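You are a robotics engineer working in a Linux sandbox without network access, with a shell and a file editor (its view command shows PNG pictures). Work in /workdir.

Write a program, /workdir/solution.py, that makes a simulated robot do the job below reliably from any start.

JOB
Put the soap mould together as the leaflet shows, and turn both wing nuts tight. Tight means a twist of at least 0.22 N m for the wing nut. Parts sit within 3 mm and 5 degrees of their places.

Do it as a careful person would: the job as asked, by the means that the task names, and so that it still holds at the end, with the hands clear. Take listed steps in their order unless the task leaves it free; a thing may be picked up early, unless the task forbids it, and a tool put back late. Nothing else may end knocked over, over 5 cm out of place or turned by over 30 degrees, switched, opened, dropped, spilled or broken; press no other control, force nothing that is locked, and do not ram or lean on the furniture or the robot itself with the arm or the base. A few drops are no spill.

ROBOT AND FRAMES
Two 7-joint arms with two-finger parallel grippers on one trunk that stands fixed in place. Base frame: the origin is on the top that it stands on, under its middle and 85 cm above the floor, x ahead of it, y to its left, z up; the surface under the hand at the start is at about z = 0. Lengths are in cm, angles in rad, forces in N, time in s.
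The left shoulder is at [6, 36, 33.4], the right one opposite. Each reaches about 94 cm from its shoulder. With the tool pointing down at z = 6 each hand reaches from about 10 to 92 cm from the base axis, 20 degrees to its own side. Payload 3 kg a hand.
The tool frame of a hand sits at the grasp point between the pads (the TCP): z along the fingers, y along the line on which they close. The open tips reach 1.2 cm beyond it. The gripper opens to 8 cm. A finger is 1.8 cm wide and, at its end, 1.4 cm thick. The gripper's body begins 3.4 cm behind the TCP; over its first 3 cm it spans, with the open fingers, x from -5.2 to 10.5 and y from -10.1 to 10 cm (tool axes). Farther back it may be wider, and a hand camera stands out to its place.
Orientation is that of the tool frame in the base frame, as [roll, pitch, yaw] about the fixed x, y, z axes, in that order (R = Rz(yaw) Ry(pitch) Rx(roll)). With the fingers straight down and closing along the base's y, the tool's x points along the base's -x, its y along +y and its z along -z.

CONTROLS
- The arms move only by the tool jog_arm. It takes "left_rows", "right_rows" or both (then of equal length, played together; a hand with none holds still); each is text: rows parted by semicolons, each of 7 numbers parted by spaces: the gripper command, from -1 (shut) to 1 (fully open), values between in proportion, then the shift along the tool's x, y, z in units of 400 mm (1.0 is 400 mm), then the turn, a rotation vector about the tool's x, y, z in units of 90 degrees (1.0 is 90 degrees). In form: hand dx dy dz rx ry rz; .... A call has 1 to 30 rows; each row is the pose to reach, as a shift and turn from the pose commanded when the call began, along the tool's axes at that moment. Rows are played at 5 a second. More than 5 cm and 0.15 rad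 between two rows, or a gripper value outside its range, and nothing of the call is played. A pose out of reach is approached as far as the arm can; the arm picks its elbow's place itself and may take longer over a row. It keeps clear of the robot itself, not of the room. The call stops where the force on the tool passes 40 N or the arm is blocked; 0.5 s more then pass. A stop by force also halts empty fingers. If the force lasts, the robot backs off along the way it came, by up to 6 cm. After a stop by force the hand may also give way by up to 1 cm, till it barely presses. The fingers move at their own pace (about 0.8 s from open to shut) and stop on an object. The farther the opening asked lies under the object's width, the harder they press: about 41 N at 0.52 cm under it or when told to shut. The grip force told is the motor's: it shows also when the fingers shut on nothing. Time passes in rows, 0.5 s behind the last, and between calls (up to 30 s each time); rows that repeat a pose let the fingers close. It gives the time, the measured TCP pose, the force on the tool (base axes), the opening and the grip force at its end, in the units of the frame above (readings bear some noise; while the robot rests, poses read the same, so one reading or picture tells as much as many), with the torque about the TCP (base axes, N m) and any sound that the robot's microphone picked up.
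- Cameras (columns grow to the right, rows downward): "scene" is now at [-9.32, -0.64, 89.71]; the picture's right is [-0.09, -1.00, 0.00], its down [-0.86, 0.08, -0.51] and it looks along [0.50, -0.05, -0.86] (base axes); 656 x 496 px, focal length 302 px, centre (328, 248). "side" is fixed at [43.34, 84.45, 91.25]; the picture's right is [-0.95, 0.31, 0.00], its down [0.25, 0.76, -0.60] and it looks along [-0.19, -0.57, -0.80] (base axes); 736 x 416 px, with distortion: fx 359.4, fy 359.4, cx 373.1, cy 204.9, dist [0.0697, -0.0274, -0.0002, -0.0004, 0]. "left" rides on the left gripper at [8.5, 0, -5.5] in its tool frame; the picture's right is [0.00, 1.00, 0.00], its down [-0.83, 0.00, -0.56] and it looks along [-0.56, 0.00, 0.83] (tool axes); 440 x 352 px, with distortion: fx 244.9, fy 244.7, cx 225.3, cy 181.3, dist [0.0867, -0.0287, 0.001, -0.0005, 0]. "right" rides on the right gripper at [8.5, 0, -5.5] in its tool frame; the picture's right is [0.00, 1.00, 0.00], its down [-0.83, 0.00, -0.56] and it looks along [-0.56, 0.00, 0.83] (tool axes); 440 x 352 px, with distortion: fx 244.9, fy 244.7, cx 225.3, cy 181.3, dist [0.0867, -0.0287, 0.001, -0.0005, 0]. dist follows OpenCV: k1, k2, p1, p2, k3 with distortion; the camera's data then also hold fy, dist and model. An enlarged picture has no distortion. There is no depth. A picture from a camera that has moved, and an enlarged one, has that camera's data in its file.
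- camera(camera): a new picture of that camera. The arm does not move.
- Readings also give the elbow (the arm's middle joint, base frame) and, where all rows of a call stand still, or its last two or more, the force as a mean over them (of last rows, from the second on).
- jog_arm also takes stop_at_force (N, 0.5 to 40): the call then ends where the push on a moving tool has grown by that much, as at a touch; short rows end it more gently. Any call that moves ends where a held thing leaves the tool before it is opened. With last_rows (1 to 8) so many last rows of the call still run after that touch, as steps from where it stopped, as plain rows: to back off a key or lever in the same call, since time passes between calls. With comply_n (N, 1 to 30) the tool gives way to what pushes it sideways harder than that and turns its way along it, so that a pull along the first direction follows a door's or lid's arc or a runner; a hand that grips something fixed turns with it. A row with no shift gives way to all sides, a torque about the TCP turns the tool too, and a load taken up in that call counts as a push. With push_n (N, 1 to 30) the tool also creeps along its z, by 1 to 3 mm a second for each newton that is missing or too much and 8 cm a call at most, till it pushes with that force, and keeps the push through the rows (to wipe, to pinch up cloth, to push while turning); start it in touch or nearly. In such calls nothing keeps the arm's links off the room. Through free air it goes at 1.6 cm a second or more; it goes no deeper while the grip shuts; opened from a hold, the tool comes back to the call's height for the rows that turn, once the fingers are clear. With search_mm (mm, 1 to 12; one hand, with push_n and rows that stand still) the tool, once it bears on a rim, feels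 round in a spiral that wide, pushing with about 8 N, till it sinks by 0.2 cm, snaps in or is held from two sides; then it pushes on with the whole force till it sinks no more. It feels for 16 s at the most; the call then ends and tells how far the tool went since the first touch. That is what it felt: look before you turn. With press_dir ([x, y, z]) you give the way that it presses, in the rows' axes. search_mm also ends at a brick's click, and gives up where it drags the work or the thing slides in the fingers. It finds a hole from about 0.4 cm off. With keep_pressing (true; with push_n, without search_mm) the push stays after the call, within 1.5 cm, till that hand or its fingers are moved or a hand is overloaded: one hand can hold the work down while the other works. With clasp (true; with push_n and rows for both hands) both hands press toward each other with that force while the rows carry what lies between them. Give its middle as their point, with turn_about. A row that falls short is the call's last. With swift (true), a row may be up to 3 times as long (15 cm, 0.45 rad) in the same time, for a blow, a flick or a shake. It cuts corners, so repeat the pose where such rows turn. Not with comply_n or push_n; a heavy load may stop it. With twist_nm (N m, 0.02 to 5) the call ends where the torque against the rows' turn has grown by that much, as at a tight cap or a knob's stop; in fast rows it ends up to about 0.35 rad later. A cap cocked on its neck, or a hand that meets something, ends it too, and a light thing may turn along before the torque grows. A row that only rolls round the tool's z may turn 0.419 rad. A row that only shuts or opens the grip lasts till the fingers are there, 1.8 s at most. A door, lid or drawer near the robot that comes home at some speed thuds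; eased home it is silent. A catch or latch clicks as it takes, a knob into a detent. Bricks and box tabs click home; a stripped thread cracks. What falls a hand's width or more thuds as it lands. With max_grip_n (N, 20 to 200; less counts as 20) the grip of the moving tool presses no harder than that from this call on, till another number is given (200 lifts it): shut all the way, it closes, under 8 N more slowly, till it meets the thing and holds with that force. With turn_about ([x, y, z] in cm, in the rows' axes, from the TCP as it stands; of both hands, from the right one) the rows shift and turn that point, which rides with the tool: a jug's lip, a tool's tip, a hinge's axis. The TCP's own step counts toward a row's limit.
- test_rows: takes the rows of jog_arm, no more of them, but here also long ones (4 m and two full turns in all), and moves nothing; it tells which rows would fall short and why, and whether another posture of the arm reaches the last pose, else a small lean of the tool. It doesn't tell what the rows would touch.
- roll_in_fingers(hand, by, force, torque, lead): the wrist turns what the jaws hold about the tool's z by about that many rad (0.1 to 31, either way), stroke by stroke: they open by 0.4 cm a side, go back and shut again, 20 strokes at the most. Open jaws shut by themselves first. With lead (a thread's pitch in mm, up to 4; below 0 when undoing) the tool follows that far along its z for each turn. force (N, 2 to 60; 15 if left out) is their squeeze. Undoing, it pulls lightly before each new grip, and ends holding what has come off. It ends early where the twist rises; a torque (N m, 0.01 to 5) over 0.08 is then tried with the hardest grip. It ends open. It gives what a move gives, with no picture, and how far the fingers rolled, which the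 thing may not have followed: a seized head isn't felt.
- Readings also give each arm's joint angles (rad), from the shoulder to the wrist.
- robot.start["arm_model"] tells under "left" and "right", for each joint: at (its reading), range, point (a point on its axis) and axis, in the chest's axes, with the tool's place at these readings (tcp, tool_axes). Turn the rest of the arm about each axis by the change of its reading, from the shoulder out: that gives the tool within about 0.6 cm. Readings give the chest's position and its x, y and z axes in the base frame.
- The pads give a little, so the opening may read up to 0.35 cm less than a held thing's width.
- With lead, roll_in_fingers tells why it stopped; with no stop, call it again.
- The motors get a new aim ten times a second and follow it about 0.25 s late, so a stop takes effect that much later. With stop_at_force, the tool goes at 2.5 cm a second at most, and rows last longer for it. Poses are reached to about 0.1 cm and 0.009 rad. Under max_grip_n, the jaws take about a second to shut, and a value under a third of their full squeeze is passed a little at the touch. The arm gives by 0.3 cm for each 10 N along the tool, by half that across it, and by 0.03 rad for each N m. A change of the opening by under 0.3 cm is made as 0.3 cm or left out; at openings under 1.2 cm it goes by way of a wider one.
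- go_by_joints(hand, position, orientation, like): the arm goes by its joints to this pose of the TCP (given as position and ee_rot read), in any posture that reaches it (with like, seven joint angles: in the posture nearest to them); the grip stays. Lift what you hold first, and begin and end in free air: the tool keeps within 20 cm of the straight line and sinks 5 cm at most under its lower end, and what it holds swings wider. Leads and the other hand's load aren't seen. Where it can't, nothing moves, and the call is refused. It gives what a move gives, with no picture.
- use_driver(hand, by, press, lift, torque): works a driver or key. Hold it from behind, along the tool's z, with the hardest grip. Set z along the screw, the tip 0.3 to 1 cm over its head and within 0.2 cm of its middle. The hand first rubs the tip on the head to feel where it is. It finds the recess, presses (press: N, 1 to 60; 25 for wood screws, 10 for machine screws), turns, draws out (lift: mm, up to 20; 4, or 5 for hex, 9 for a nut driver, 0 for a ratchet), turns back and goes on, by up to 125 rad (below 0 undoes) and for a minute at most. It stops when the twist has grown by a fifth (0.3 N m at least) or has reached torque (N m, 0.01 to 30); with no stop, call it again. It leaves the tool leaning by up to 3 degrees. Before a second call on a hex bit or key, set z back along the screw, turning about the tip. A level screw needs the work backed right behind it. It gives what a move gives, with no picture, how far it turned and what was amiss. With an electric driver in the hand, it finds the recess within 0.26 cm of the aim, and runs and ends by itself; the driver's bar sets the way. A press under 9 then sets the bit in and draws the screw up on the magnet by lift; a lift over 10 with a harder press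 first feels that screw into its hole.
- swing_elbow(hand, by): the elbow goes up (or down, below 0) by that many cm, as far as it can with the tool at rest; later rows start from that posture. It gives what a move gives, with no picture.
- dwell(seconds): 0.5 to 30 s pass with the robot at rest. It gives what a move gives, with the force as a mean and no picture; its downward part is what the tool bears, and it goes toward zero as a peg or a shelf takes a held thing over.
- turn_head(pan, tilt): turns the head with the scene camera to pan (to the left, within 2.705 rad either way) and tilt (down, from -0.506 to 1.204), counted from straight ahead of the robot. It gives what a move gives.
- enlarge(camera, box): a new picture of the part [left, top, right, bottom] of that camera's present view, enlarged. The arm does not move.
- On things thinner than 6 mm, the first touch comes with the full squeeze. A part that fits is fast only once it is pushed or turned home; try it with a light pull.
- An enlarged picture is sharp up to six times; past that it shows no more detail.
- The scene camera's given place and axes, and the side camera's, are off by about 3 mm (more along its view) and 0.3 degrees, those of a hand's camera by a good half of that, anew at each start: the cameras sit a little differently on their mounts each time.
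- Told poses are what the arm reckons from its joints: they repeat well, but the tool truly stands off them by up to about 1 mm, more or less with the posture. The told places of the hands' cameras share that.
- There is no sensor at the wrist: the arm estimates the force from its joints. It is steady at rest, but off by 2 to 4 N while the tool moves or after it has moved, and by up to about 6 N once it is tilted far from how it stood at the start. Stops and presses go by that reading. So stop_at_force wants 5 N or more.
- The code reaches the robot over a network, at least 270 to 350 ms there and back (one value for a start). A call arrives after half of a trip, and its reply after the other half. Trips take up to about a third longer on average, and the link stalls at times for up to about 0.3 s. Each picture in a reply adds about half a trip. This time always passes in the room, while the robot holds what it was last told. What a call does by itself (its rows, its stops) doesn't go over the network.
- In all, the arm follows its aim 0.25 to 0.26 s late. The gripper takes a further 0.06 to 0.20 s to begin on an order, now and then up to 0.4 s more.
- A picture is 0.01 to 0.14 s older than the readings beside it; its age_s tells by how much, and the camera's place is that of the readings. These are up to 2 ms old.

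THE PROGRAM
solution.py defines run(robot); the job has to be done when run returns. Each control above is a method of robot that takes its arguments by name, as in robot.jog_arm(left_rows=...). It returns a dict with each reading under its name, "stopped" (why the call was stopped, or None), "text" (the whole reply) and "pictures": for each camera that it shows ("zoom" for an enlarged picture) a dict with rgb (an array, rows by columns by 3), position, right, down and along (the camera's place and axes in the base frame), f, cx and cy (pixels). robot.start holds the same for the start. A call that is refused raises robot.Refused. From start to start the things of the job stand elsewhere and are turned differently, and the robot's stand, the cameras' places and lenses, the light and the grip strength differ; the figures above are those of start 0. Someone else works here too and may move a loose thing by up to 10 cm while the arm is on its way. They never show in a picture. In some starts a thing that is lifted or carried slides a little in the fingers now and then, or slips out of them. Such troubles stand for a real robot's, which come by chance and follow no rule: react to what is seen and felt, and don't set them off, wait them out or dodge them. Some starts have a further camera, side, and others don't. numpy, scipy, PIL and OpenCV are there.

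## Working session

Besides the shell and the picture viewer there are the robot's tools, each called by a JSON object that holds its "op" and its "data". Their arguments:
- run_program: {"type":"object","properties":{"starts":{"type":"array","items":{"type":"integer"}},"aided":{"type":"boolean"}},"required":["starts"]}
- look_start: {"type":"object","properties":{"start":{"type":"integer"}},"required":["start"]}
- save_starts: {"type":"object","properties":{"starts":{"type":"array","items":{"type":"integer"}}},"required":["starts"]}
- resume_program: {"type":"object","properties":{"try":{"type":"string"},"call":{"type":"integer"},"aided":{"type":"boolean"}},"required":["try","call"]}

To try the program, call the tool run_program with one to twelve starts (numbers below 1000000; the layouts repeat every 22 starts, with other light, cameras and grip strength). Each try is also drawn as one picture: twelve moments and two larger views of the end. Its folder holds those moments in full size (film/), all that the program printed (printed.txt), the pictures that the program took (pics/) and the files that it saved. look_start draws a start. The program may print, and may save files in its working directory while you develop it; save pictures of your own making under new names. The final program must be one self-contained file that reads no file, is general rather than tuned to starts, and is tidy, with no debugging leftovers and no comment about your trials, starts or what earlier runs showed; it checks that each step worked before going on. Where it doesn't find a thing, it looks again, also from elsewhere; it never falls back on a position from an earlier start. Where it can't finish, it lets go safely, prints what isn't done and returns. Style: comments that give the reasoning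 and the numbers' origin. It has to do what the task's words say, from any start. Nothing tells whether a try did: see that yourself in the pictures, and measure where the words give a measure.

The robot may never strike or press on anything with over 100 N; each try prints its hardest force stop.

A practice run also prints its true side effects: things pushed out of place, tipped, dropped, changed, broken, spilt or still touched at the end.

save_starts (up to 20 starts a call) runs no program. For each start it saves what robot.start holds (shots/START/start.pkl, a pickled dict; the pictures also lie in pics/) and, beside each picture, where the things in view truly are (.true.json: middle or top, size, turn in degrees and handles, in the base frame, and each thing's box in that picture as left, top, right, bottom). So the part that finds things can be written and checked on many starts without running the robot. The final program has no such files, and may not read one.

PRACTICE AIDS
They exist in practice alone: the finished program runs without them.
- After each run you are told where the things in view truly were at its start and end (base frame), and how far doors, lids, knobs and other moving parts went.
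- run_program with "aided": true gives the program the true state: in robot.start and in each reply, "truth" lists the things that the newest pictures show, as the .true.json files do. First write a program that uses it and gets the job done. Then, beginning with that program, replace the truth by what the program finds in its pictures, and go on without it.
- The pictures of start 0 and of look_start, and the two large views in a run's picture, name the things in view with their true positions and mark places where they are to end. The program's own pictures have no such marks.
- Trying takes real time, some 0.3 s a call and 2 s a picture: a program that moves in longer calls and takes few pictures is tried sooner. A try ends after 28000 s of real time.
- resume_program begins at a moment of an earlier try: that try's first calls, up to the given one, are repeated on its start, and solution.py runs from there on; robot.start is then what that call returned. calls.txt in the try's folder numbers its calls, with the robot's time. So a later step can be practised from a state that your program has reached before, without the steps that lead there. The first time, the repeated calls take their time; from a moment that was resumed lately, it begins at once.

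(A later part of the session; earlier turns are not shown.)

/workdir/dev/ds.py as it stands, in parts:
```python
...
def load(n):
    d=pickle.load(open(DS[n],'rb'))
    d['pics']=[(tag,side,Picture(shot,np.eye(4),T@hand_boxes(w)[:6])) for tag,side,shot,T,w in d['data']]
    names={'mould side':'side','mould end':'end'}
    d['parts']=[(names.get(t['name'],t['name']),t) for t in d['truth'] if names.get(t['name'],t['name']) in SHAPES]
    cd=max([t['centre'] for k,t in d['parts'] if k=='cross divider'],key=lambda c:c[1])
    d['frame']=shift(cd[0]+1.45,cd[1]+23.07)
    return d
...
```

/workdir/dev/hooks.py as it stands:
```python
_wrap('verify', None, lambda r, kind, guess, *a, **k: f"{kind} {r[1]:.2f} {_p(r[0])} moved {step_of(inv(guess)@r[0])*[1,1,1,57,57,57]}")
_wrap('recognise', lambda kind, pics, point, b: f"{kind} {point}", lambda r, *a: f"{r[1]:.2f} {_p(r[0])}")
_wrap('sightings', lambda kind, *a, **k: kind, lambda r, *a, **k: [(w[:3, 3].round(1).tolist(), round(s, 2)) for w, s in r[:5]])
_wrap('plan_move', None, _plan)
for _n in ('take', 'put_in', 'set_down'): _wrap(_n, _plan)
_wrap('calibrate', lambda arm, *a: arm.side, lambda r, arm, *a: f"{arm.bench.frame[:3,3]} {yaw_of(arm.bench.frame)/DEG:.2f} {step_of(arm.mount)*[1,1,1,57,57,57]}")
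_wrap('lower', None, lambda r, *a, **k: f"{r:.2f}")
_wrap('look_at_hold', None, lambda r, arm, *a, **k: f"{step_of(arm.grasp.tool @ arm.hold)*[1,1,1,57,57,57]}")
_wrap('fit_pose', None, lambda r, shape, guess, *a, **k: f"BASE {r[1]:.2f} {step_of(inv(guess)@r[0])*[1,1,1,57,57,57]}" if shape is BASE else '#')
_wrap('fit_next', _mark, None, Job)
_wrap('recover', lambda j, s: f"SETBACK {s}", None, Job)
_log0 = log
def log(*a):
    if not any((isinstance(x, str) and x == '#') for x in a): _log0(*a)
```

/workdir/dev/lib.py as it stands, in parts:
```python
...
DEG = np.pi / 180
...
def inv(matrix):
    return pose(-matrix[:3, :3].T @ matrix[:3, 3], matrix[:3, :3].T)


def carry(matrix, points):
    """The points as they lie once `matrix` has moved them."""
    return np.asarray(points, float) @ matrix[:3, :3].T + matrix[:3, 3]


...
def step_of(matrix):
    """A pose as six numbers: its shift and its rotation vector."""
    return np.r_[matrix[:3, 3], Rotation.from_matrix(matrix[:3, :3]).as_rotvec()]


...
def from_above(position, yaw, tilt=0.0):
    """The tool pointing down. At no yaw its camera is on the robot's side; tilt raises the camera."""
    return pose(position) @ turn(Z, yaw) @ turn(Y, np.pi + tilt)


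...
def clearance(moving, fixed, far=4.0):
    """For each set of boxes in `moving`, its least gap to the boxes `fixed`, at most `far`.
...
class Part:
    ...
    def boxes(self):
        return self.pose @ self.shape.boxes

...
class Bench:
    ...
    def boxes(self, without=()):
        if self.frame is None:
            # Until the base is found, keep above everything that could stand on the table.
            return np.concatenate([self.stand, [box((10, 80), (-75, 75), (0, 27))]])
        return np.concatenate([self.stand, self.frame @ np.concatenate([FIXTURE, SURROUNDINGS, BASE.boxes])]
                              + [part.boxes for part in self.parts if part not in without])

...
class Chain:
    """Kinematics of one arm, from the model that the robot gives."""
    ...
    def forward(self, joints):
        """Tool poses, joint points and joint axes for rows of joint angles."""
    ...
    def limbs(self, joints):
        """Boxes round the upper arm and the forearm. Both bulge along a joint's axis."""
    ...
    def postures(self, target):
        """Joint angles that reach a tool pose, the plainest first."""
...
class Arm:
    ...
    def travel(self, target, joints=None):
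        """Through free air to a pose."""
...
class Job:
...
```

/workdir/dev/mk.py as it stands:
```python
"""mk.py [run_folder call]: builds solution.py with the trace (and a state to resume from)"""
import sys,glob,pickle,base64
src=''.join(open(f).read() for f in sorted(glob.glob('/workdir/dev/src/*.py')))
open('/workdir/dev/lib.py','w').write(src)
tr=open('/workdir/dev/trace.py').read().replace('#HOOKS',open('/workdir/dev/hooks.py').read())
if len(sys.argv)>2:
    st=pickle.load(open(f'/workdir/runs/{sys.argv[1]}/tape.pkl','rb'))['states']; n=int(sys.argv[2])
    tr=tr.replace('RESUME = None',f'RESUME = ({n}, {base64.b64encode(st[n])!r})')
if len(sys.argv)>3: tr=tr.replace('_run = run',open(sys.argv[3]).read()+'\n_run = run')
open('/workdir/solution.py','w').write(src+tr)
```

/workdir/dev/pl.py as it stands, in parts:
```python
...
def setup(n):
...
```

{"op": "run_program", "data": {"starts": [0,3], "aided": true}}

```text
start 0: the program ran to its end; ended at 127 s after 73 calls; force stops 0; side effects: none; picture: runs/021_start0/film.png
truly, at the start (base frame, cm): mould side middle [28.3, 28.8, 3.7], turned 0.0 degrees; mould side middle [28.3, 21.0, 3.7], turned 0.0 degrees; long divider middle [28.3, 24.9, 3.7], turned 0.0 degrees; mould end middle [30.3, -13.7, 3.4], turned 0.0 degrees; mould end middle [30.3, -17.0, 3.4], turned 0.0 degrees; cross divider middle [30.3, -19.9, 3.4], turned 0.0 degrees; cross divider middle [30.3, -22.6, 3.4], turned 0.0 degrees; cross divider middle [30.3, -25.3, 3.4], turned 0.0 degrees; clamp block middle [18.1, 13.1, 3.6], turned -90.0 degrees; clamp block middle [18.1, 5.1, 3.6], turned -90.0 degrees; wing nut middle [15.4, -6.0, 1.7], turned 129.0 degrees; wing nut middle [17.0, -14.3, 1.7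], turned -103.0 degrees; sprayer pump handle middle [58.0, 7.0, 24.1], slid to 0.0 (shut 0.0, open 9.0); shutter crank middle [65.1, -23.0, 38.4], turned to 0.0 degrees (shut 0.0, open 360.0); stain spray trigger middle [45.3, 20.3, 18.3], turned to -0.0 degrees (shut 0.0, open 18.0); battery charger plug middle [70.7, -19.0, 14.0], turned -90.0 degrees
truly, at the end (base frame, cm): mould side middle [28.3, 28.8, 3.7], turned 0.0 degrees; mould side middle [37.5, 3.2, 4.6], turned -90.0 degrees; long divider middle [28.3, 24.9, 3.7], turned 0.0 degrees; mould end middle [30.3, -13.7, 3.4], turned 0.0 degrees; mould end middle [30.3, -17.0, 3.4], turned 0.0 degrees; cross divider middle [30.3, -19.9, 3.4], turned 0.0 degrees; cross divider middle [30.3, -22.6, 3.4], turned 0.0 degrees; cross divider middle [30.3, -25.3, 3.4], turned 0.0 degrees; clamp block middle [18.1, 13.1, 3.6], turned -90.0 degrees; clamp block middle [18.1, 5.1, 3.6], turned -90.0 degrees; wing nut middle [15.6, -6.2, 1.7], turned 129.0 degrees; wing nut middle [17.0, -14.0, 1.7], turned -103.0 degrees; stain spray trigger middle [45.3, 20.3, 18.3], turned to -0.0 degrees (shut 0.0, open 18.0); sprayer pump handle middle [58.0, 7.0, 24.1], slid to 0.0 (shut 0.0, open 9.0); mould base middle [31.7, 3.2, 5.3], turned -90.0 degrees; stain spray middle [48.5, 20.8, 11.8], turned -170.0 degrees
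truly, parts that move: sprayer pump handle slides from 0 (shut) to 90 (open) mm: 0 at the start, 0 to 0 on the way, 0 at the end; shutter crank turns from 0 (shut) to 360 (open) degrees: 0 at the start, 0 to 0 on the way, 0 at the end; stain spray trigger turns from 0 (shut) to 18 (open) degrees: -0 at the start, -0 to -0 on the way, -0 at the end; grater drum turns from 0 (shut) to 360 (open) degrees: 0 at the start, 0 to 0 on the way, 0 at the end; soap flaker crank turns from 0 (shut) to 360 (open) degrees: 0 at the start, 0 to 0 on the way, 0 at the end; flake drawer slides from 0 (shut) to 80 (open) mm: 0 at the start, 0 to 0 on the way, 0 at the end; softener pump slides from 0 (shut) to 13 (open) mm: -0 at the start, -0 to -0 on the way, -0 at the end; detergent pump slides from 0 (shut) to 13 (open) mm: -0 at the start, -0 to -0 on the way, -0 at the end
Setback: the right arm could not go: it found no way there; nothing moved
Setback: the right arm could not go: it found no way there; nothing moved
Setback: the right arm could not go: it found no way there; nothing moved
Setback: the right arm could not go: it found no way there; nothing moved
Setback: the right arm could not go: it found no way there; nothing moved
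Not done: the side is not in
calls 68 t 126.5 cpu 17

start 3: the program ran to its end; ended at 115 s after 70 calls; force stops 0; side effects: none; picture: runs/021_start3/film.png
truly, at the start (base frame, cm): mould side middle [33.3, 28.8, 3.7], turned 0.0 degrees; mould side middle [33.3, 21.0, 3.7], turned 0.0 degrees; long divider middle [33.3, 24.9, 3.7], turned 0.0 degrees; mould end middle [35.3, -13.7, 3.4], turned 0.0 degrees; mould end middle [35.3, -17.0, 3.4], turned 0.0 degrees; cross divider middle [35.3, -19.9, 3.4], turned 0.0 degrees; cross divider middle [35.3, -22.6, 3.4], turned 0.0 degrees; cross divider middle [35.3, -25.3, 3.4], turned 0.0 degrees; clamp block middle [16.0, -10.0, 2.5], turned 177.0 degrees; clamp block middle [24.6, -4.7, 3.6], turned -75.0 degrees; wing nut middle [22.6, -25.7, 1.7], turned -27.0 degrees; wing nut middle [21.5, -14.7, 1.7], turned 22.0 degrees; stain spray trigger middle [50.3, 20.3, 18.3], turned to -0.0 degrees (shut 0.0, open 18.0); sprayer pump handle middle [63.0, 7.0, 24.1], slid to 0.0 (shut 0.0, open 9.0); sprayer trigger button middle [63.0, 1.2, 21.0], slid to -0.0 (shut 0.0, open 0.4); grater drum middle [38.0, -38.0, 13.5], turned to 0.0 degrees (shut 0.0, open 360.0)
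truly, at the end (base frame, cm): mould side middle [33.3, 28.8, 3.7], turned 0.0 degrees; mould side middle [42.5, 3.2, 4.6], turned -90.0 degrees; long divider middle [33.3, 24.9, 3.7], turned 0.0 degrees; mould end middle [35.3, -13.7, 3.4], turned 0.0 degrees; mould end middle [35.3, -17.0, 3.4], turned 0.0 degrees; cross divider middle [35.3, -19.9, 3.4], turned 0.0 degrees; cross divider middle [35.3, -22.6, 3.4], turned 0.0 degrees; cross divider middle [35.3, -25.3, 3.4], turned 0.0 degrees; clamp block middle [16.0, -10.0, 2.5], turned 177.0 degrees; clamp block middle [24.6, -4.7, 3.6], turned -75.0 degrees; wing nut middle [22.8, -25.8, 1.7], turned -27.0 degrees; wing nut middle [21.7, -14.7, 1.7], turned 23.0 degrees; mould base middle [36.7, 3.2, 5.3], turned -90.0 degrees; stain spray trigger middle [50.3, 20.3, 18.3], turned to -0.0 degrees (shut 0.0, open 18.0); soap mould board middle [33.3, 2.0, 1.2], turned -90.0 degrees; sprayer trigger button middle [63.0, 1.2, 21.0], slid to -0.0 (shut 0.0, open 0.4)
truly, parts that move: stain spray trigger turns from 0 (shut) to 18 (open) degrees: -0 at the start, -0 to -0 on the way, -0 at the end; sprayer pump handle slides from 0 (shut) to 90 (open) mm: 0 at the start, 0 to 0 on the way, 0 at the end; sprayer trigger button slides from 0 (shut) to 4 (open) mm: -0 at the start, -0 to -0 on the way, -0 at the end; grater drum turns from 0 (shut) to 360 (open) degrees: 0 at the start, 0 to 0 on the way, 0 at the end; shutter crank turns from 0 (shut) to 360 (open) degrees: 0 at the start, 0 to 0 on the way, 0 at the end; soap flaker crank turns from 0 (shut) to 360 (open) degrees: 0 at the start, 0 to 0 on the way, 0 at the end; flake drawer slides from 0 (shut) to 80 (open) mm: 0 at the start, 0 to 0 on the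 way, 0 at the end; softener pump slides from 0 (shut) to 13 (open) mm: -0 at the start, -0 to -0 on the way, -0 at the end
Setback: the right arm could not go: it found no way there; nothing moved
Setback: the right arm could not go: it found no way there; nothing moved
Setback: the right arm could not go: it found no way there; nothing moved
Setback: the right arm could not go: it found no way there; nothing moved
Setback: the right arm could not go: it found no way there; nothing moved
Not done: the side is not in
calls 65 t 114.4 cpu 16
```

```bash
cd /workdir && cut -c1-230 runs/021_start0/log.txt | grep -v "^ *[0-9]* *[0-9.]*   verify -> wing" | head -110
```

```text
   1    1.7 . jog l [48.18 20.45 38.02] F [ 0.9 -0.1 -0.4] M [0.11 0.16 0.04] w 8.01   
   2    3.8 . jog r [ 44.85 -23.03  38.05] F [-1.4 -0.1 -0.9] M [ 0.04 -0.11 -0.11] w 8.01   
   3    6.5 . go_ r [ 32.   -62.03  42.03] F [-1.4  2.1 -0.2] M [-0.1  -0.05 -0.21] w 8.01   
   4    9.2 . go_ l [34.99 -2.99 40.65] F [-0.8  0.   1.1] M [ 0.1  -0.11 -0.05] w 8.01   
   8    9.2 fit_pose -> BASE 0.70 [ 0.07  0.29 -0.03 -0.    0.   -0.16] 0.0s
   8    9.2 calibrate left
   9   15.3   . go_ l [32.5  10.01 23.57] F [0.1 1.  0.7] M [-0.11  0.02  0.03] w 8.01   
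  11   18.2   . go_ l [24.84  2.41 23.57] F [-0.4  0.7  0.2] M [-0.03 -0.02 -0.03] w 8.01   
  13   23.9   . go_ l [24.9  -2.09 22.93] F [-0.9 -0.9 -0.1] M [ 0.16 -0.13  0.01] w 8.01   
  14   23.9 calibrate -> [31.72  3.25 -0.04] -0.13 [-0.03  0.13 -0.12  0.05  0.03 -0.06] 0.4s
  14   23.9 verify -> side 0.61 [-3.4  17.83  1.21] r[ 0.2  0.  -0. ] moved [ 0.02  0.1   0.01  0.17  0.02 -0.02] 0.0s
  14   23.9 verify -> long divider 0.69 [-3.41 21.48  1.2 ] r[-3.  0. -0.] moved [ 0.01 -0.18 -0.   -3.01  0.04 -0.02] 0.0s
  14   23.9 verify -> side 0.58 [-3.41 25.64  1.2 ] r[ 0.3  0.  -0. ] moved [ 0.01  0.06  0.    0.27  0.03 -0.03] 0.0s
  14   23.9 verify -> end 0.74 [ -1.4  -16.95   1.2 ] r[-0.3  0.   0.1] moved [ 0.04 -0.06  0.   -0.33  0.02  0.06] 0.0s
  14   23.9 verify -> end 0.73 [ -1.4  -20.29   1.2 ] r[-0.9 -0.  -0. ] moved [ 0.04 -0.1   0.   -0.85 -0.03 -0.01] 0.0s
  14   23.9 verify -> cross divider 0.72 [ -1.4  -23.18   1.2 ] r[-0.5  0.   0.1] moved [ 0.04 -0.07  0.   -0.54  0.04  0.11] 0.0s
  14   23.9 verify -> cross divider 0.74 [ -1.39 -25.87   1.2 ] r[-0.5  0.   0.1] moved [ 0.05 -0.06  0.   -0.5   0.01  0.08] 0.0s
  14   23.9 verify -> cross divider 0.69 [ -1.4 -28.6   1.2] r[-0.9  0.   0.1] moved [ 0.04 -0.08  0.   -0.93  0.02  0.1 ] 0.0s
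  14   23.9 sightings clamp block
  14   23.9   verify -> clamp block 0.52 [-13.78   1.37   0.3 ] r[ 0.3  0.5 89.9] moved [-0.17 -0.17  0.26  0.29  0.47 -0.18] 0.0s
  14   23.9   verify -> clamp block 0.60 [-13.66   9.37   0.81] r[-0.1 -0.4 90. ] moved [ 0.06 -0.05 -0.14 -0.08 -0.44 -0.17] 0.0s
  14   23.9   verify -> clamp block 0.45 [-15.6    0.24   0.5 ] r[ 84.2 -14.1 179.3] moved [ 0.16 -0.85  0.1  -5.81 -1.58 14.01] 0.0s
  14   23.9   verify -> clamp block 0.35 [-7.74  9.57  4.4 ] r[ 38.9 -79.8 -38.6] moved [-0.14  0.31  0.15  0.21  7.93 -6.38] 0.0s
  14   23.9   verify -> clamp block 0.22 [-8.18  2.83  5.71] r[-74.5  84.3 104.2] moved [ 0.14  0.01  0.02  1.43 -1.46 -5.53] 0.0s
  14   23.9   verify -> clamp block 0.36 [-15.59   9.35   0.37] r[ 74.9  -9.4 179.2] moved [  0.12  -0.97   0.39 -15.04  -2.1    9.15] 0.0s
  14   23.9   verify -> clamp block 0.06 [ 0.24 -6.72  5.36] r[-48.5  85.9 -47.1] moved [ 0.48 -0.06  0.2  -1.34 -2.76 -3.05] 0.0s
  14   23.9   verify -> clamp block 0.10 [-14.36  -1.13   0.8 ] r[ -1.6  -3.2 -25. ] moved [  0.31   0.07  -0.14  -1.83  -3.05 -10.1 ] 0.0s
  14   23.9   verify -> clamp block 0.17 [ 0.2  -6.66  6.58] r[-179.8   85.7    0.3] moved [-0.73  0.01 -0.01  0.04  4.25 -0.01] 0.0s
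  14   23.9   verify -> clamp block 0.20 [10.32  6.73  4.62] r[-169.5  -82.9  170. ] moved [ 0.08 -0.22 -0.17  0.42 -6.94  1.27] 0.0s
  14   23.9 sightings -> [([18.1, 12.7, 0.8], np.float64(0.55)), ([17.9, 4.7, 0.3], np.float64(0.52)), ([16.1, 3.5, 0.5], np.float64(0.39)), ([24.0, 12.8, 4.4], np.float64(0.33)), ([16.2, 12.6, 0.3], np.float64(0.32))] 2.7s
  14   23.9 sightings wing nut
  14   23.9 sightings -> [([17.6, -14.6, 0.5], np.float64(0.7)), ([14.6, -6.7, 1.9], np.float64(0.67)), ([24.7, -43.8, 2.1], np.float64(0.39)), ([41.1, 10.0, 2.1], np.float64(0.33)), ([19.6, 11.3, 1.9], np.float64(0.3))] 3.2s
  15   36.5 . go_ l [25.41  7.51 12.52] F [-0.3 -0.6  1. ] M [-0.04  0.1  -0.05] w 8.01   
  17   39.5 . go_ l [16.88  5.44 13.84] F [0.4 0.5 0.8] M [ 0.19  0.06 -0.09] w 8.01   
  18   39.5 recognise clamp block [18.08 13.28  3.47]
  18   39.5   verify -> clamp block 0.75 [-13.61   9.31   0.91] r[ 0.1  0.  90. ] moved [-0.06 -0.09 -0.16  0.13  0.05 -0.09] 0.0s
  18   39.5   verify -> clamp block 0.59 [-13.6    9.31   6.32] r[-179.9    0.1   90.1] moved [ 0.   -0.    0.02  0.1  -0.06  0.06] 0.0s
  18   39.5   verify -> clamp block 0.36 [-15.66   9.03   1.39] r[21.2  2.3 90.9] moved [ 0.16  0.24 -0.04  1.12 -2.87  0.91] 0.0s
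  18   39.5   verify -> clamp block 0.18 [-15.82   9.06   1.91] r[27.   2.8 88.4] moved [-0.69 -0.05 -0.07  0.23  8.55 -6.85] 0.0s
  18   39.5   verify -> clamp block 0.26 [-14.23  12.6    4.4 ] r[ 82.  -74.8   8.6] moved [-0.07  0.1  -0.03  0.57  0.86  3.17] 0.0s
  18   39.5   verify -> clamp block 0.23 [-13.12  12.77   4.32] r[-88.3 -73.9 178.8] moved [-0.37  0.04 -0.01  0.73  1.76  1.9 ] 0.0s
  18   39.5   verify -> clamp block 0.53 [-13.6    9.31   6.32] r[179.9  -0.1 -90. ] moved [-0.12 -0.05 -0.12 -0.1   0.12  0.11] 0.0s
  18   39.5   verify -> clamp block 0.75 [-13.61   9.31   0.91] r[ 0.1  0.  90. ] moved [ -0.82  -1.13   0.17 -12.45   8.43  -7.49] 0.0s
  18   39.5 recognise -> 0.75 [-13.61   9.31   0.91] r[ 0.1  0.  90. ] 1.4s
  19   43.0 . go_ l [20.21  3.99 14.68] F [0.3 1.6 1.3] M [-0.18  0.04  0.02] w 8.01   
  21   45.7 . go_ l [27.25  4.02 11.96] F [-0.5 -0.3  2. ] M [-0.13  0.1  -0.05] w 8.01   
  22   45.7 recognise clamp block [17.96  5.32  2.95]
  22   45.7   verify -> clamp block 0.70 [-13.67   1.29   0.92] r[ 0.1 -0.2 90. ] moved [ 0.08  0.04 -0.06  0.1  -0.18 -0.12] 0.0s
  22   45.7   verify -> clamp block 0.28 [-15.45   0.85   1.17] r[18.6  4.8 89.2] moved [ 0.16 -0.13 -0.37 -1.33 -1.08 -1.5 ] 0.0s
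  22   45.7   verify -> clamp block 0.47 [-13.66   1.26   6.32] r[-179.9   -0.4   90. ] moved [-0.02  0.   -0.01  0.1   0.42  0.16] 0.1s
  22   45.7   verify -> clamp block 0.40 [-13.41   4.41   4.4 ] r[98.  82.   8.3] moved [ 0.61  0.01  0.25 -0.52 -2.57  3.7 ] 0.0s
  22   45.7   verify -> clamp block 0.16 [-14.32   4.43   4.09] r[ 46.3 -69.1  46. ] moved [-0.31  0.35 -0.29  3.68  1.54 -3.82] 0.0s
  22   45.7   verify -> clamp block 0.37 [-13.41  -0.91   4.93] r[-153.2   72.9  -64. ] moved [ 0.51 -0.01  0.24  1.9  -0.55 -3.86] 0.0s
  22   45.7   verify -> clamp block 0.33 [-13.65   1.26   6.32] r[-172.1    1.7  -89.8] moved [-0.19  0.06  0.3   0.77  5.33  1.22] 0.0s
  22   45.7   verify -> clamp block 0.44 [-13.67   1.28   0.91] r[ -0.1   0.2 -90. ] moved [ 0.02 -0.05 -0.3  -0.11  0.24 -0.15] 0.0s
  22   45.7 recognise -> 0.70 [-13.67   1.29   0.92] r[ 0.1 -0.2 90. ] 1.6s
  23   50.7 . go_ l [ 25.36 -10.37  16.2 ] F [-0.1 -0.4  0.3] M [0.01 0.08 0.01] w 8.01   
  24   52.2 . go_ l [ 23.35 -14.76  10.28] F [-0.6 -0.3  0.7] M [-0.03 -0.06  0.05] w 8.01   
  26   55.3 . go_ l [20.32 -8.72 10.25] F [-1.3  1.1  0.8] M [-0.21 -0.18 -0.06] w 8.01   
  27   55.3 recognise wing nut [ 16.57 -14.4    0.68]
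  27   55.3 recognise -> 0.63 [-13.75 -17.77   1.66] r[  89.9    1.  -102.8] 1.2s
  28   59.2 . go_ l [22.83 -5.37 10.74] F [ 0.4 -0.5  0.2] M [ 0.04  0.05 -0.03] w 8.01   
  30   61.5 . go_ l [ 16.83 -14.75   9.34] F [ 1.3 -0.2  1.5] M [0.   0.09 0.02] w 8.01   
  31   61.5 recognise wing nut [15.34 -6.01  1.66]
  31   61.5 recognise -> 0.67 [-17.04  -9.88   1.65] r[ 88.1   0.3 128.9] 1.1s
  31   61.5 calibrate right
  32   66.8   . go_ l [24.36 23.63 25.67] F [-0.1 -0.5  2.3] M [ 0.07 -0.21 -0.06] w 8.01   
  33   69.7   . go_ l [31.97 62.05 42.04] F [0.4 0.6 0.5] M [-0.07  0.02 -0.01] w 8.01   
  34   73.9   . go_ r [27.13  2.33 25.5 ] F [-1.3  0.7 -0.1] M [ 0.04 -0.09  0.  ] w 8.01   
  35   75.1   . go_ r [26.03  3.29 23.6 ] F [-2.4  1.2  1.1] M [-0.03 -0.26 -0.09] w 8.01   
  37   78.4   . go_ r [31.72 -3.75 23.17] F [-2.5  2.3 -1.7] M [-0.05 -0.01 -0.24] w 8.01   
  39   82.9   . go_ r [31.75 -2.52 23.62] F [-2.2  2.3  0. ] M [-0.26 -0.28 -0.13] w 8.01   
  40   82.9 calibrate -> [31.83  3.25 -0.04] -0.10 [ 0.    0.07 -0.    0.06  0.08  0.04] 0.6s
  40   82.9 fit_next STATE side [5.8 0.  2.1]
  40   82.9   plan_move -> right side c0.8 at[-2.1   0.    4.65] w1.20 tilt 0->0 from [-3.52 17.73  1.2 ] r[ 0.  0. -0.] to [5.8 0.  2.1] r[  0.   0. -90.] 0.1s
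  40   82.9   plan_move -> right side c1.1 at[-2.1   0.    4.65] w1.20 tilt 0->0 from [-3.51 25.58  1.2 ] r[ 0.  0. -0.] to [5.8 0.  2.1] r[ 0.  0. 90.] 0.1s
  40   82.9   take right side c0.8 at[-2.1   0.    4.65] w1.20 tilt 0->0 from [-3.52 17.73  1.2 ] r[ 0.  0. -0.] to [5.8 0.  2.1] r[  0.   0. -90.]
  41   85.6     . jog r [31.75 -2.52 23.61] F [-2.1  2.4  0.2] M [-0.27 -0.27 -0.13] w 2.04   
  42   88.1     . go_ r [26.18 20.96 10.76] F [-2.8  2.9 -0.8] M [-0.26 -0.36 -0.06] w 2.04   
  43   88.1     verify -> side 0.80 [-3.55 17.77  1.2 ] r[ 0.  -0.3  0.1] moved [-0.03  0.04 -0.    0.02 -0.3   0.12] 0.0s
  44   89.9     . jog r [26.19 20.99  8.29] F [-2.6  1.2  1.1] M [-0.06 -0.16 -0.06] w 2.04   
  45   92.0     . jog r [26.19 21.06  5.79] F [-2.7  2.2  0.2] M [-0.11 -0.16  0.01] w 2.04 {'stop_at_force': 8}  
  46   93.5     . jog r [26.18 21.05  5.79] F [-3.   2.3  0.3] M [-0.08 -0.2   0.03] w 1.16   
  47   95.0     . jog r [26.2  21.07  8.83] F [-1.8  2.7 -1.8] M [-0.1  -0.05 -0.05] w 1.16   
  47   95.0   put_in right side c0.8 at[-2.1   0.    4.65] w1.20 tilt 0->0 from [-3.55 17.77  1.2 ] r[ 0.  -0.3  0.1] to [5.8 0.  2.1] r[  0.   0. -90.]
  48   96.5     . go_ r [26.24 21.1  20.84] F [-2.2  1.  -2.4] M [ 0.03 -0.15 -0.02] w 1.16   
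  49   99.1     . go_ r [33.07  2.13 21.72] F [-1.9  0.8 -1.2] M [ 0.06 -0.09 -0.06] w 1.16   
  50  100.9     . go_ r [37.63  5.3   9.29] F [-3.3  1.4 -0.7] M [ 0.02 -0.19 -0.12] w 1.16   
  51  100.9     verify -> side 0.73 [5.85 0.07 4.68] r[ -0.1   0.5 -90.2] moved [-0.12  0.07  0.   -0.05  0.52  0.  ] 0.0s
  51  100.9     look_at_hold -> [-0.12  0.07  0.   -0.05  0.52  0.  ] 0.0s
  52  102.8     . jog r [37.54  5.24  8.85] F [-2.2  2.1 -0.8] M [-0.15 -0.05 -0.13] w 1.16   
  53  102.8     verify -> side 0.73 [ 5.75 -0.03  4.26] r[ -0.2  -0.1 -90.2] moved [ 0.01 -0.01 -0.01 -0.01 -0.1   0.  ] 0.0s
  53  102.8     look_at_hold -> [-0.11  0.05 -0.   -0.06  0.42  0.  ] 0.0s
  53  102.8     fit_pose -> BASE 0.66 [-0.07  0.04 -0.01  0.   -0.02 -0.06] 0.0s
  54  104.7     . jog r [37.57  5.3   8.01] F [-2.5  1.7 -0.2] M [-0.11 -0.27 -0.04] w 1.16   
  55  104.7     verify -> side 0.75 [5.83 0.03 3.46] r[  0.2  -0.1 -89.7] moved [-0.    0.    0.04 -0.01 -0.05 -0.01] 0.0s
  55  104.7     look_at_hold -> [-0.11  0.05  0.04 -0.07  0.37 -0.01] 0.0s
  55  104.7     fit_pose -> BASE 0.65 [-0.04  0.02  0.   -0.01 -0.01 -0.08] 0.0s
  56  106.5     . jog r [37.48  5.32  7.59] F [-1.4 -0.5 -1.3] M [ 0.24 -0.05 -0.09] w 1.16   
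  57  108.5     . jog r [37.57  5.31  6.68] F [-2.5  1.8  2.8] M [-0.44 -0.05 -0.04] w 1.16 {'stop_at_force': 8} stopped in row 5 (right hand): the force on the tool changed by as much as was asked; the commanded pose now lies on 
  57  108.5     lower -> 0.02 0.0s
  58  109.9     . jog r [37.58  5.32  6.67] F [-1.8  2.3  1. ] M [-0.17 -0.05  0.01] w 1.96   
  59  111.6     . jog r [37.6   5.33 11.65] F [-3.1  1.  -0.7] M [-0.07 -0.36 -0.13] w 1.96   
  59  111.6 fit_next STATE side [-5.8  0.   2.1]
  59  111.6   plan_move -> right side c1.3 at[-2.1   0.    4.65] w1.20 tilt 0->0 from [-3.51 25.58  1.2 ] r[ 0.  0. -0.] to [-5.8  0.   2.1] r[ 0.  0. 90.] 0.1s
  59  111.6   take right side c1.3 at[-2.1   0.    4.65] w1.20 tilt 0->0 from [-3.51 25.58  1.2 ] r[ 0.  0. -0.] to [-5.8  0.   2.1] r[ 0.  0. 90.]
  60  112.9     . jog r [37.6   5.32 11.63] F [-3.1  0.9 -0.7] M [-0.05 -0.36 -0.12] w 1.96   
  60  112.9     REFUSED go_by_joints it found no way there; nothing moved
  60  112.9 recover SETBACK the right arm could not go: it found no way there; nothing moved
  61  114.9   . jog r [37.6   5.33 11.63] F [-3.2  1.  -1. ] M [-0.06 -0.37 -0.13] w 2.75   
```

```bash
cd /workdir && cat > dev/tp.py <<'E'
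from ds import *
def tape(run):
    d=pickle.load(open(glob.glob(f'/workdir/runs/{run}*/tape.pkl')[0],'rb'))
    for name,k,r in d['tape'][1:]:
        if isinstance(r,dict):
            for p in (r.get('pictures') or {}).values(): p['rgb']=cv2.imdecode(p['rgb'],1)
    return d
E
cat > /tmp/t.py <<'E'
from tp import *
d=tape('021_start0'); T=d['tape']; st=T[0][2]
ch=Chain(st,'right')
for i,(n,k,r) in enumerate(T):
    if isinstance(r,str):
        print(np.array(T[i-1][2]['right_joint angles']),T[i-1][2]['right_position'],T[i-1][2]['right_ee_rot']); print(np.array(k['like']),np.array(k['position']),np.array(k['orientation']))
        a,b=np.array(T[i-1][2]['right_joint angles']),np.array(k['like'])
        tools,pts,_=ch.forward(a+np.linspace(0,1,9)[:,None]*(b-a)); print(np.c_[tools[:,:3,3],pts[:,3],pts[:,5]]); print(ch.low,ch.high); break
for n,k,r in T[40:60]:
    if n=='go_by_joints': print(np.array(k['like']),np.array(r['right_joint angles']),r['right_elbow'])
print(T[57][2]['text'])
E
dev/py /tmp/t.py
```

```text
[ 0.92  0.29 -0.    2.33  0.    0.53 -0.65] [37.6, 5.32, 11.63] [3.14, -0.002, -1.574]
[ 0.9   0.64  0.43  1.67 -0.32  0.9   1.46] [26.26 28.84 15.81] [-3.14 -0.    3.14]
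[[ 37.56   5.4   11.63  16.18 -22.61  61.38  32.23  -1.57  32.35]
 [ 36.53   8.76  11.82  16.6  -21.4   60.61  31.82   1.57  32.62]
 [ 35.31  12.04  12.07  16.99 -20.24  59.79  31.2    4.64  32.92]
 [ 33.92  15.2   12.4   17.35 -19.13  58.94  30.4    7.6   33.28]
 [ 32.42  18.24  12.83  17.69 -18.07  58.05  29.47  10.43  33.72]
 [ 30.85  21.13  13.37  18.   -17.06  57.13  28.44  13.12  34.26]
 [ 29.27  23.87  14.04  18.28 -16.11  56.18  27.36  15.63  34.9 ]
 [ 27.72  26.44  14.86  18.54 -15.2   55.22  26.29  17.96  35.65]
 [ 26.26  28.84  15.81  18.78 -14.35  54.23  25.28  20.1   36.51]]
[-2.86 -1.73 -2.86  0.1  -2.86 -0.58 -3.65] [2.86 1.73 2.86 3.04 2.86 3.12 2.08]
[ 0.84  0.53  0.4   2.   -0.32  0.67 -1.7 ] [ 0.82  0.54  0.41  2.   -0.34  0.68 -1.68] [18.91, -17.1, 56.69]
[ 0.74  0.36  0.52  1.98 -0.24  0.86 -1.75] [ 0.74  0.36  0.52  1.98 -0.24  0.85 -1.75] [16.3, -20.98, 60.49]
[ 0.95 -0.07  0.01  2.48  0.    0.73 -0.62] [ 0.82 -0.07  0.13  2.48  0.01  0.73 -0.62] [9.29, -30.81, 65.51]
[ 0.92  0.34  0.    2.32 -0.    0.47 -0.65] [ 0.93  0.34 -0.02  2.33  0.01  0.47 -0.66] [16.98, -21.3, 60.38]
t: 108.5
left_position: [31.98, 61.98, 42.01]
left_ee_rot: [-3.14, 0.003, -3.138]
left_wrist_force: [0.5, 0.8, 0.1]
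left_torque: [-0.1, 0.05, 0.0]
left_gripper_width: 8.01
left_gripper_force: 0.1
left_joint angles: [-0.805, -0.609, 0.014, 2.426, 0.012, 1.325, -0.792]
left_elbow: [-1.8, 27.8, 63.99]
right_position: [37.57, 5.31, 6.68]
right_ee_rot: [3.14, -0.002, -1.574]
right_wrist_force: [-2.5, 1.8, 2.8]
right_torque: [-0.44, -0.05, -0.04]
right_gripper_width: 1.16
right_gripper_force: 40.8
right_joint angles: [0.929, 0.408, -0.009, 2.314, 0.01, 0.421, -0.656]
right_elbow: [18.11, -19.89, 59.09]
right joints allow a turn about the tool's z of: [3.316, -3.665]
chest position: [0.01, -0.01, 33.39]
chest axes: [[1.0, 0.0, 0.0], [0.0, 1.0, 0.0], [0.0, 0.0, 1.0]]
head pan, tilt: [-0.094, 1.04]
stopped in row 5 (right hand): the force on the tool changed by as much as was asked; the commanded pose now lies on the row's line, as far along as the tool got
```

View /workdir/runs/021_start0/film.png

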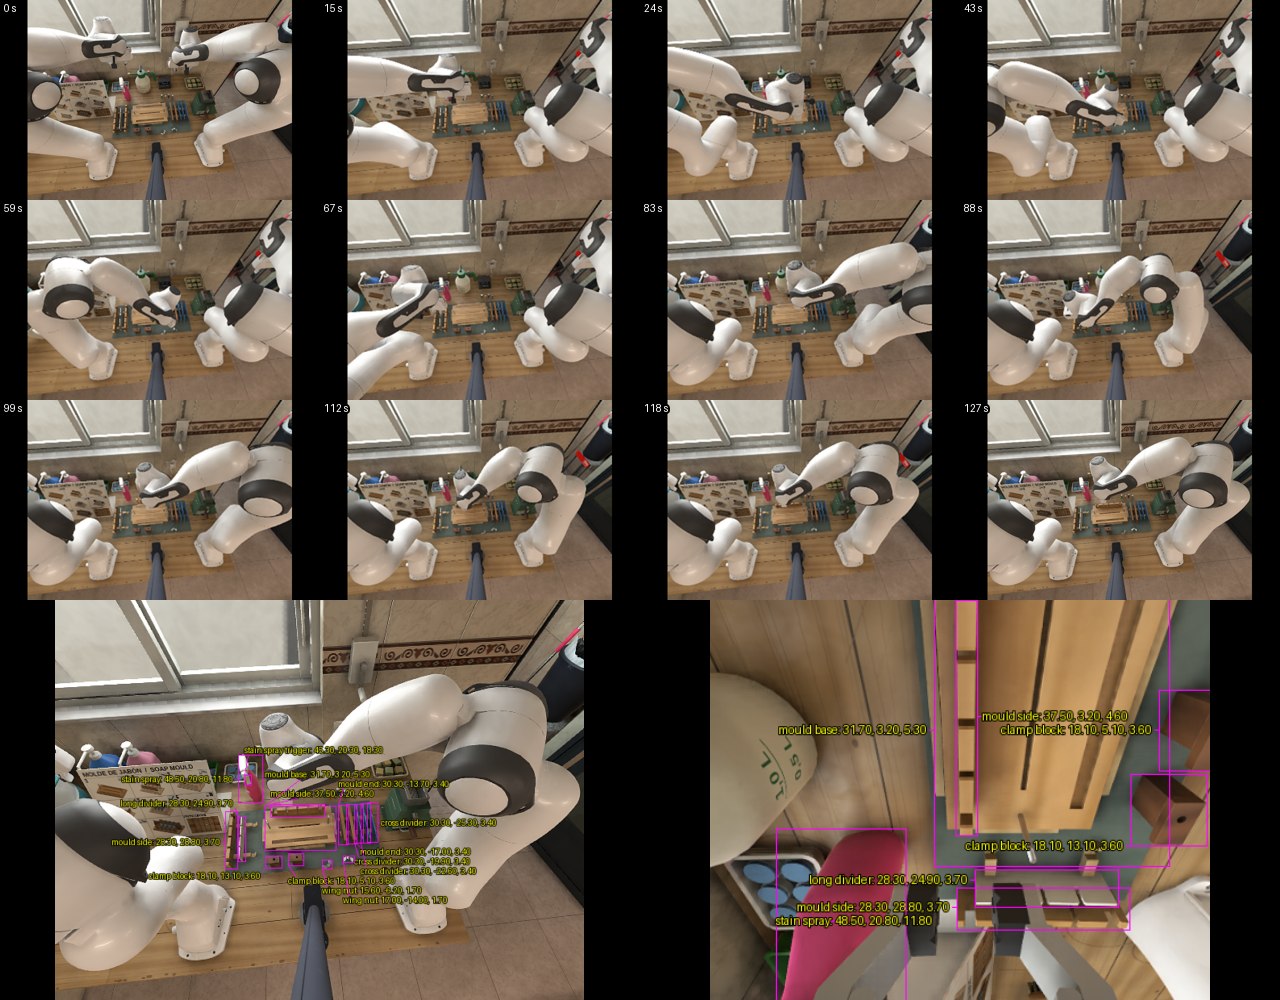

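```bash
cd /workdir && cat > /tmp/e.py <<'E'
def rows_to(arm,poses):
    steps=[step_of(inv(arm.aim)@row)/np.repeat([40,np.pi/2],3) for row in poses]
    return "; ".join(" ".join(f"{n:.5f}" for n in (arm.opening/4-1,*s)) for s in steps)
def run(robot):
    job=Job(robot); a=job.right
    for x,y,z,yaw in[(26.26,28.84,15.8,0),(26.26,28.84,5.8,0),(30.4,28.84,5.8,0),(26.26,25,5.8,0),(26.26,28.84,5.8,-179),(26.26,33.84,5.8,-179),(30.4,33.84,5.8,-179),(14,-5,3,-179),(12,0,3,-179),(17,0,3,0)]:
        r=robot._r.test_rows(right_rows=rows_to(a,[from_above((37,5,25),-90*DEG),from_above((x,y,25),yaw*DEG),from_above((x,y,z),yaw*DEG)]))
        print((x,y,z,yaw),[k for k in r if k not in('text',)][:5],r['text'][:500])
E
python dev/mk.py 021_start0 59 /tmp/e.py
```

```text
(no output)
```

{"op": "resume_program", "data": {"try": "021_start0", "call": 59}}

```text
start 0: the program ran to its end; ended at 116 s after 10 calls; force stops 0; side effects: none; picture: runs/022_start0/film.png
truly, at the start (base frame, cm): mould side middle [28.3, 28.8, 3.7], turned 0.0 degrees; mould side middle [28.3, 21.0, 3.7], turned 0.0 degrees; long divider middle [28.3, 24.9, 3.7], turned 0.0 degrees; mould end middle [30.3, -13.7, 3.4], turned 0.0 degrees; mould end middle [30.3, -17.0, 3.4], turned 0.0 degrees; cross divider middle [30.3, -19.9, 3.4], turned 0.0 degrees; cross divider middle [30.3, -22.6, 3.4], turned 0.0 degrees; cross divider middle [30.3, -25.3, 3.4], turned 0.0 degrees; clamp block middle [18.1, 13.1, 3.6], turned -90.0 degrees; clamp block middle [18.1, 5.1, 3.6], turned -90.0 degrees; wing nut middle [15.4, -6.0, 1.7], turned 129.0 degrees; wing nut middle [17.0, -14.3, 1.7], turned -103.0 degrees; sprayer pump handle middle [58.0, 7.0, 24.1], slid to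 0.0 (shut 0.0, open 9.0); shutter crank middle [65.1, -23.0, 38.4], turned to 0.0 degrees (shut 0.0, open 360.0); stain spray trigger middle [45.3, 20.3, 18.3], turned to -0.0 degrees (shut 0.0, open 18.0); battery charger plug middle [70.7, -19.0, 14.0], turned -90.0 degrees
truly, at the end (base frame, cm): mould side middle [28.3, 28.8, 3.7], turned 0.0 degrees; mould side middle [37.5, 3.2, 4.6], turned -90.0 degrees; long divider middle [28.3, 24.9, 3.7], turned 0.0 degrees; mould end middle [30.3, -13.7, 3.4], turned 0.0 degrees; mould end middle [30.3, -17.0, 3.4], turned 0.0 degrees; cross divider middle [30.3, -19.9, 3.4], turned 0.0 degrees; cross divider middle [30.3, -22.6, 3.4], turned 0.0 degrees; cross divider middle [30.3, -25.3, 3.4], turned 0.0 degrees; clamp block middle [18.1, 13.1, 3.6], turned -90.0 degrees; clamp block middle [18.1, 5.1, 3.6], turned -90.0 degrees; wing nut middle [15.6, -6.2, 1.7], turned 129.0 degrees; wing nut middle [17.0, -14.0, 1.7], turned -103.0 degrees; mould base middle [31.7, 3.2, 5.3], turned -90.0 degrees; soap mould board middle [28.3, 2.0, 1.2], turned -90.0 degrees; stain spray trigger middle [45.3, 20.3, 18.3], turned to -0.0 degrees (shut 0.0, open 18.0); rechargeable battery middle [46.0, -8.0, 2.5], turned -90.0 degrees
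truly, parts that move: sprayer pump handle slides from 0 (shut) to 90 (open) mm: 0 at the start, 0 to 0 on the way, 0 at the end; shutter crank turns from 0 (shut) to 360 (open) degrees: 0 at the start, 0 to 0 on the way, 0 at the end; stain spray trigger turns from 0 (shut) to 18 (open) degrees: -0 at the start, -0 to -0 on the way, -0 at the end; grater drum turns from 0 (shut) to 360 (open) degrees: 0 at the start, 0 to 0 on the way, 0 at the end; soap flaker crank turns from 0 (shut) to 360 (open) degrees: 0 at the start, 0 to 0 on the way, 0 at the end; flake drawer slides from 0 (shut) to 80 (open) mm: 0 at the start, 0 to 0 on the way, 0 at the end; softener pump slides from 0 (shut) to 13 (open) mm: -0 at the start, -0 to -0 on the way, -0 at the end; detergent pump slides from 0 (shut) to 13 (open) mm: -0 at the start, -0 to -0 on the way, -0 at the end
(26.26, 28.84, 15.8, 0) ['stopped', 'right hand would fall short', 'pictures'] right hand would fall short: row 2, 3 (row 2: the arm would meet the other arm; short by 4.1 cm and 0.244 rad; no clear posture reaches the last pose from here; it does with the tool turned by [0.0, 0.262, 0.0] rad about the base axes)
(26.26, 28.84, 5.8, 0) ['stopped', 'right hand would fall short', 'pictures'] right hand would fall short: row 2, 3 (row 2: the arm would meet the other arm; short by 4.1 cm and 0.244 rad; another posture of the arm reaches the last pose)
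(30.4, 28.84, 5.8, 0) ['stopped', 'right hand would fall short', 'pictures'] right hand would fall short: row 3 (row 3: the arm would meet the other arm; short by 18.6 cm and 0.0 rad; another posture of the arm reaches the last pose)
(26.26, 25, 5.8, 0) ['stopped', 'right hand would fall short', 'pictures'] right hand would fall short: row 2 (row 2: the arm would meet the other arm; short by 1.8 cm and 0.122 rad; another posture of the arm reaches the last pose)
(26.26, 28.84, 5.8, -179) ['stopped', 'every row is in reach', 'pictures'] every row is in reach
(26.26, 33.84, 5.8, -179) ['stopped', 'right hand would fall short', 'pictures'] right hand would fall short: row 2, 3 (row 2: the arm would meet the other arm; short by 4.2 cm and 0.646 rad; another posture of the arm reaches the last pose)
(30.4, 33.84, 5.8, -179) ['stopped', 'right hand would fall short', 'pictures'] right hand would fall short: row 3 (row 3: the arm would meet the other arm; short by 18.3 cm and 0.0 rad; another posture of the arm reaches the last pose)
(14, -5, 3, -179) ['stopped', 'right hand would fall short', 'pictures'] right hand would fall short: row 2, 3 (row 2: the arm would meet the robot's body; short by 10.9 cm and 2.059 rad; another posture of the arm reaches the last pose)
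(12, 0, 3, -179) ['stopped', 'right hand would fall short', 'pictures'] right hand would fall short: row 2, 3 (row 2: the arm would meet the robot's body; short by 11.9 cm and 2.217 rad; another posture of the arm reaches the last pose)
(17, 0, 3, 0) ['stopped', 'right hand would fall short', 'pictures'] right hand would fall short: row 2, 3 (row 2: the arm would meet the robot's body; short by 7.0 cm and 0.541 rad; another posture of the arm reaches the last pose)
calls 59 t 0 cpu 1
```

```bash
cd /workdir && cat > /tmp/t.py <<'E'
from pl import *
job,b=setup(0)
for q in ([0.1,-0.3,-1.1,2.3,-.3,1.0,-.8],[0.1,-0.2,-1.1,2.2,-.2,1.0,-.8],[0.,-0.2,-0.9,2.2,-.2,1.05,-.8],[0.,-0.3,-0.9,2.2,-.25,1.1,-.8]):
  for a in job.arms:
    T,p,l=a.chain.forward(q); print(a.side,T[0,:3,3],T[0,:3,2],T[0,:3,0],p[0,3],p[0,5])
E
dev/py /tmp/t.py
cat > /tmp/e.py <<'E'
def rows_to(arm,poses):
    steps=[step_of(inv(arm.aim)@row)/np.repeat([40,np.pi/2],3) for row in poses]
    return "; ".join(" ".join(f"{n:.5f}" for n in (arm.opening/4-1,*s)) for s in steps)
def run(robot):
    job=Job(robot); a=job.right
    q=np.array([0.,-0.3,-0.9,2.2,-.25,1.1,-.8]); job.left.travel(job.left.chain.forward(q)[0][0],q); print(job.left.joints)
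    rng=np.random.default_rng(0); out=[]
    a.travel(from_above((32,0,22),-90*DEG))
    for k in range(450):
        while True:
            lo,hi=[((10,-20,2),(24,20,35)),((12,15,2),(32,44,30)),((10,-45,2),(30,-18,20))][k%3]
            T=from_above(rng.uniform(lo,hi),rng.uniform(-np.pi,np.pi),rng.choice([0,0,rng.uniform(-.5,1.5)]))
            qs=a.chain.postures(T)
            if not len(qs): continue
            c=clearance((T@a.boxes())[None],np.concatenate([job.bench.stand[1:],job.left.chain.limbs(job.left.joints)[0]]),20)[0]
            if -1<c<8 and carry(T@a.boxes()[:,None][:,0][0],[0,0,0])[2]>0 and clearance((T@a.boxes())[None],job.bench.stand[:1])[0]>0: break
        r=robot._r.test_rows(right_rows=rows_to(a,[T]))
        out.append((T,r['text'],c))
    _pk.dump((out,job.left.joints),open('probe.pkl','wb'))
E
python dev/mk.py 021_start0 59 /tmp/e.py
```

```text
left [30.8  78.35 30.03] [ 0.01 -0.01 -1.  ] [-1.   -0.02 -0.01] [ 1.02 43.88 64.69] [24.49 72.09 50.69]
right [ 30.77 -78.4   30.03] [ 0.01  0.01 -1.  ] [-1.    0.02 -0.01] [  1.   -43.9   64.68] [ 24.47 -72.13  50.7 ]
left [32.56 80.92 32.42] [ 0.03  0.03 -1.  ] [-1.   -0.09 -0.03] [ 4.16 43.56 65.11] [26.38 73.49 52.73]
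right [ 32.53 -80.97  32.42] [ 0.03 -0.03 -1.  ] [-1.    0.09 -0.03] [  4.14 -43.59  65.1 ] [ 26.36 -73.52  52.73]
left [36.03 77.46 33.72] [ 0.    0.03 -1.  ] [-1.    0.01 -0.  ] [ 4.77 42.45 65.38] [29.81 70.57 54.2 ]
right [ 36.   -77.5   33.71] [ 0.   -0.03 -1.  ] [-1.   -0.01 -0.  ] [  4.75 -42.48  65.38] [ 29.78 -70.61  54.21]
left [34.65 77.24 36.18] [ 0.04  0.03 -1.  ] [-1.    0.03 -0.04] [ 1.58 42.45 65.1 ] [27.61 70.57 56.47]
right [ 34.63 -77.28  36.18] [ 0.04 -0.03 -1.  ] [-1.   -0.03 -0.04] [  1.56 -42.47  65.09] [ 27.59 -70.61  56.48]
```

{"op": "resume_program", "data": {"try": "021_start0", "call": 59}}

```text
start 0: the program ran to its end; ended at 114 s after 1 calls; force stops 0; side effects: none; picture: runs/023_start0/film.png
truly, at the start (base frame, cm): mould side middle [28.3, 28.8, 3.7], turned 0.0 degrees; mould side middle [28.3, 21.0, 3.7], turned 0.0 degrees; long divider middle [28.3, 24.9, 3.7], turned 0.0 degrees; mould end middle [30.3, -13.7, 3.4], turned 0.0 degrees; mould end middle [30.3, -17.0, 3.4], turned 0.0 degrees; cross divider middle [30.3, -19.9, 3.4], turned 0.0 degrees; cross divider middle [30.3, -22.6, 3.4], turned 0.0 degrees; cross divider middle [30.3, -25.3, 3.4], turned 0.0 degrees; clamp block middle [18.1, 13.1, 3.6], turned -90.0 degrees; clamp block middle [18.1, 5.1, 3.6], turned -90.0 degrees; wing nut middle [15.4, -6.0, 1.7], turned 129.0 degrees; wing nut middle [17.0, -14.3, 1.7], turned -103.0 degrees; sprayer pump handle middle [58.0, 7.0, 24.1], slid to 0.0 (shut 0.0, open 9.0); shutter crank middle [65.1, -23.0, 38.4], turned to 0.0 degrees (shut 0.0, open 360.0); stain spray trigger middle [45.3, 20.3, 18.3], turned to -0.0 degrees (shut 0.0, open 18.0); battery charger plug middle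 [70.7, -19.0, 14.0], turned -90.0 degrees
truly, at the end (base frame, cm): mould side middle [28.3, 28.8, 3.7], turned 0.0 degrees; mould side middle [37.5, 3.2, 4.6], turned -90.0 degrees; long divider middle [28.3, 24.9, 3.7], turned 0.0 degrees; mould end middle [30.3, -13.7, 3.4], turned 0.0 degrees; mould end middle [30.3, -17.0, 3.4], turned 0.0 degrees; cross divider middle [30.3, -19.9, 3.4], turned 0.0 degrees; cross divider middle [30.3, -22.6, 3.4], turned 0.0 degrees; cross divider middle [30.3, -25.3, 3.4], turned 0.0 degrees; clamp block middle [18.1, 13.1, 3.6], turned -90.0 degrees; clamp block middle [18.1, 5.1, 3.6], turned -90.0 degrees; wing nut middle [15.6, -6.2, 1.7], turned 129.0 degrees; wing nut middle [17.0, -14.0, 1.7], turned -103.0 degrees; mould base middle [31.7, 3.2, 5.3], turned -90.0 degrees; soap mould board middle [28.3, 2.0, 1.2], turned -90.0 degrees; stain spray trigger middle [45.3, 20.3, 18.3], turned to -0.0 degrees (shut 0.0, open 18.0); stain spray middle [48.5, 20.8, 11.8], turned -170.0 degrees
truly, parts that move: sprayer pump handle slides from 0 (shut) to 90 (open) mm: 0 at the start, 0 to 0 on the way, 0 at the end; shutter crank turns from 0 (shut) to 360 (open) degrees: 0 at the start, 0 to 0 on the way, 0 at the end; stain spray trigger turns from 0 (shut) to 18 (open) degrees: -0 at the start, -0 to -0 on the way, -0 at the end
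[ 0.01 -0.3  -0.91  2.2  -0.25  1.1  -0.8 ]
Traceback (most recent call last):
  File "solution.py", line 1622, in run
    try: _run(_Rec(robot))
         ~~~~^^^^^^^^^^^^^
  File "solution.py", line 1600, in run
    a.travel(from_above((32,0,22),-90*DEG))
    ~~~~~~~~^^^^^^^^^^^^^^^^^^^^^^^^^^^^^^^
  File "solution.py", line 977, in travel
    raise Setback(f"the {self.side} arm has no clear way")
<run_path>.Setback: the right arm has no clear way

calls 60 t 114.1 cpu 1
```

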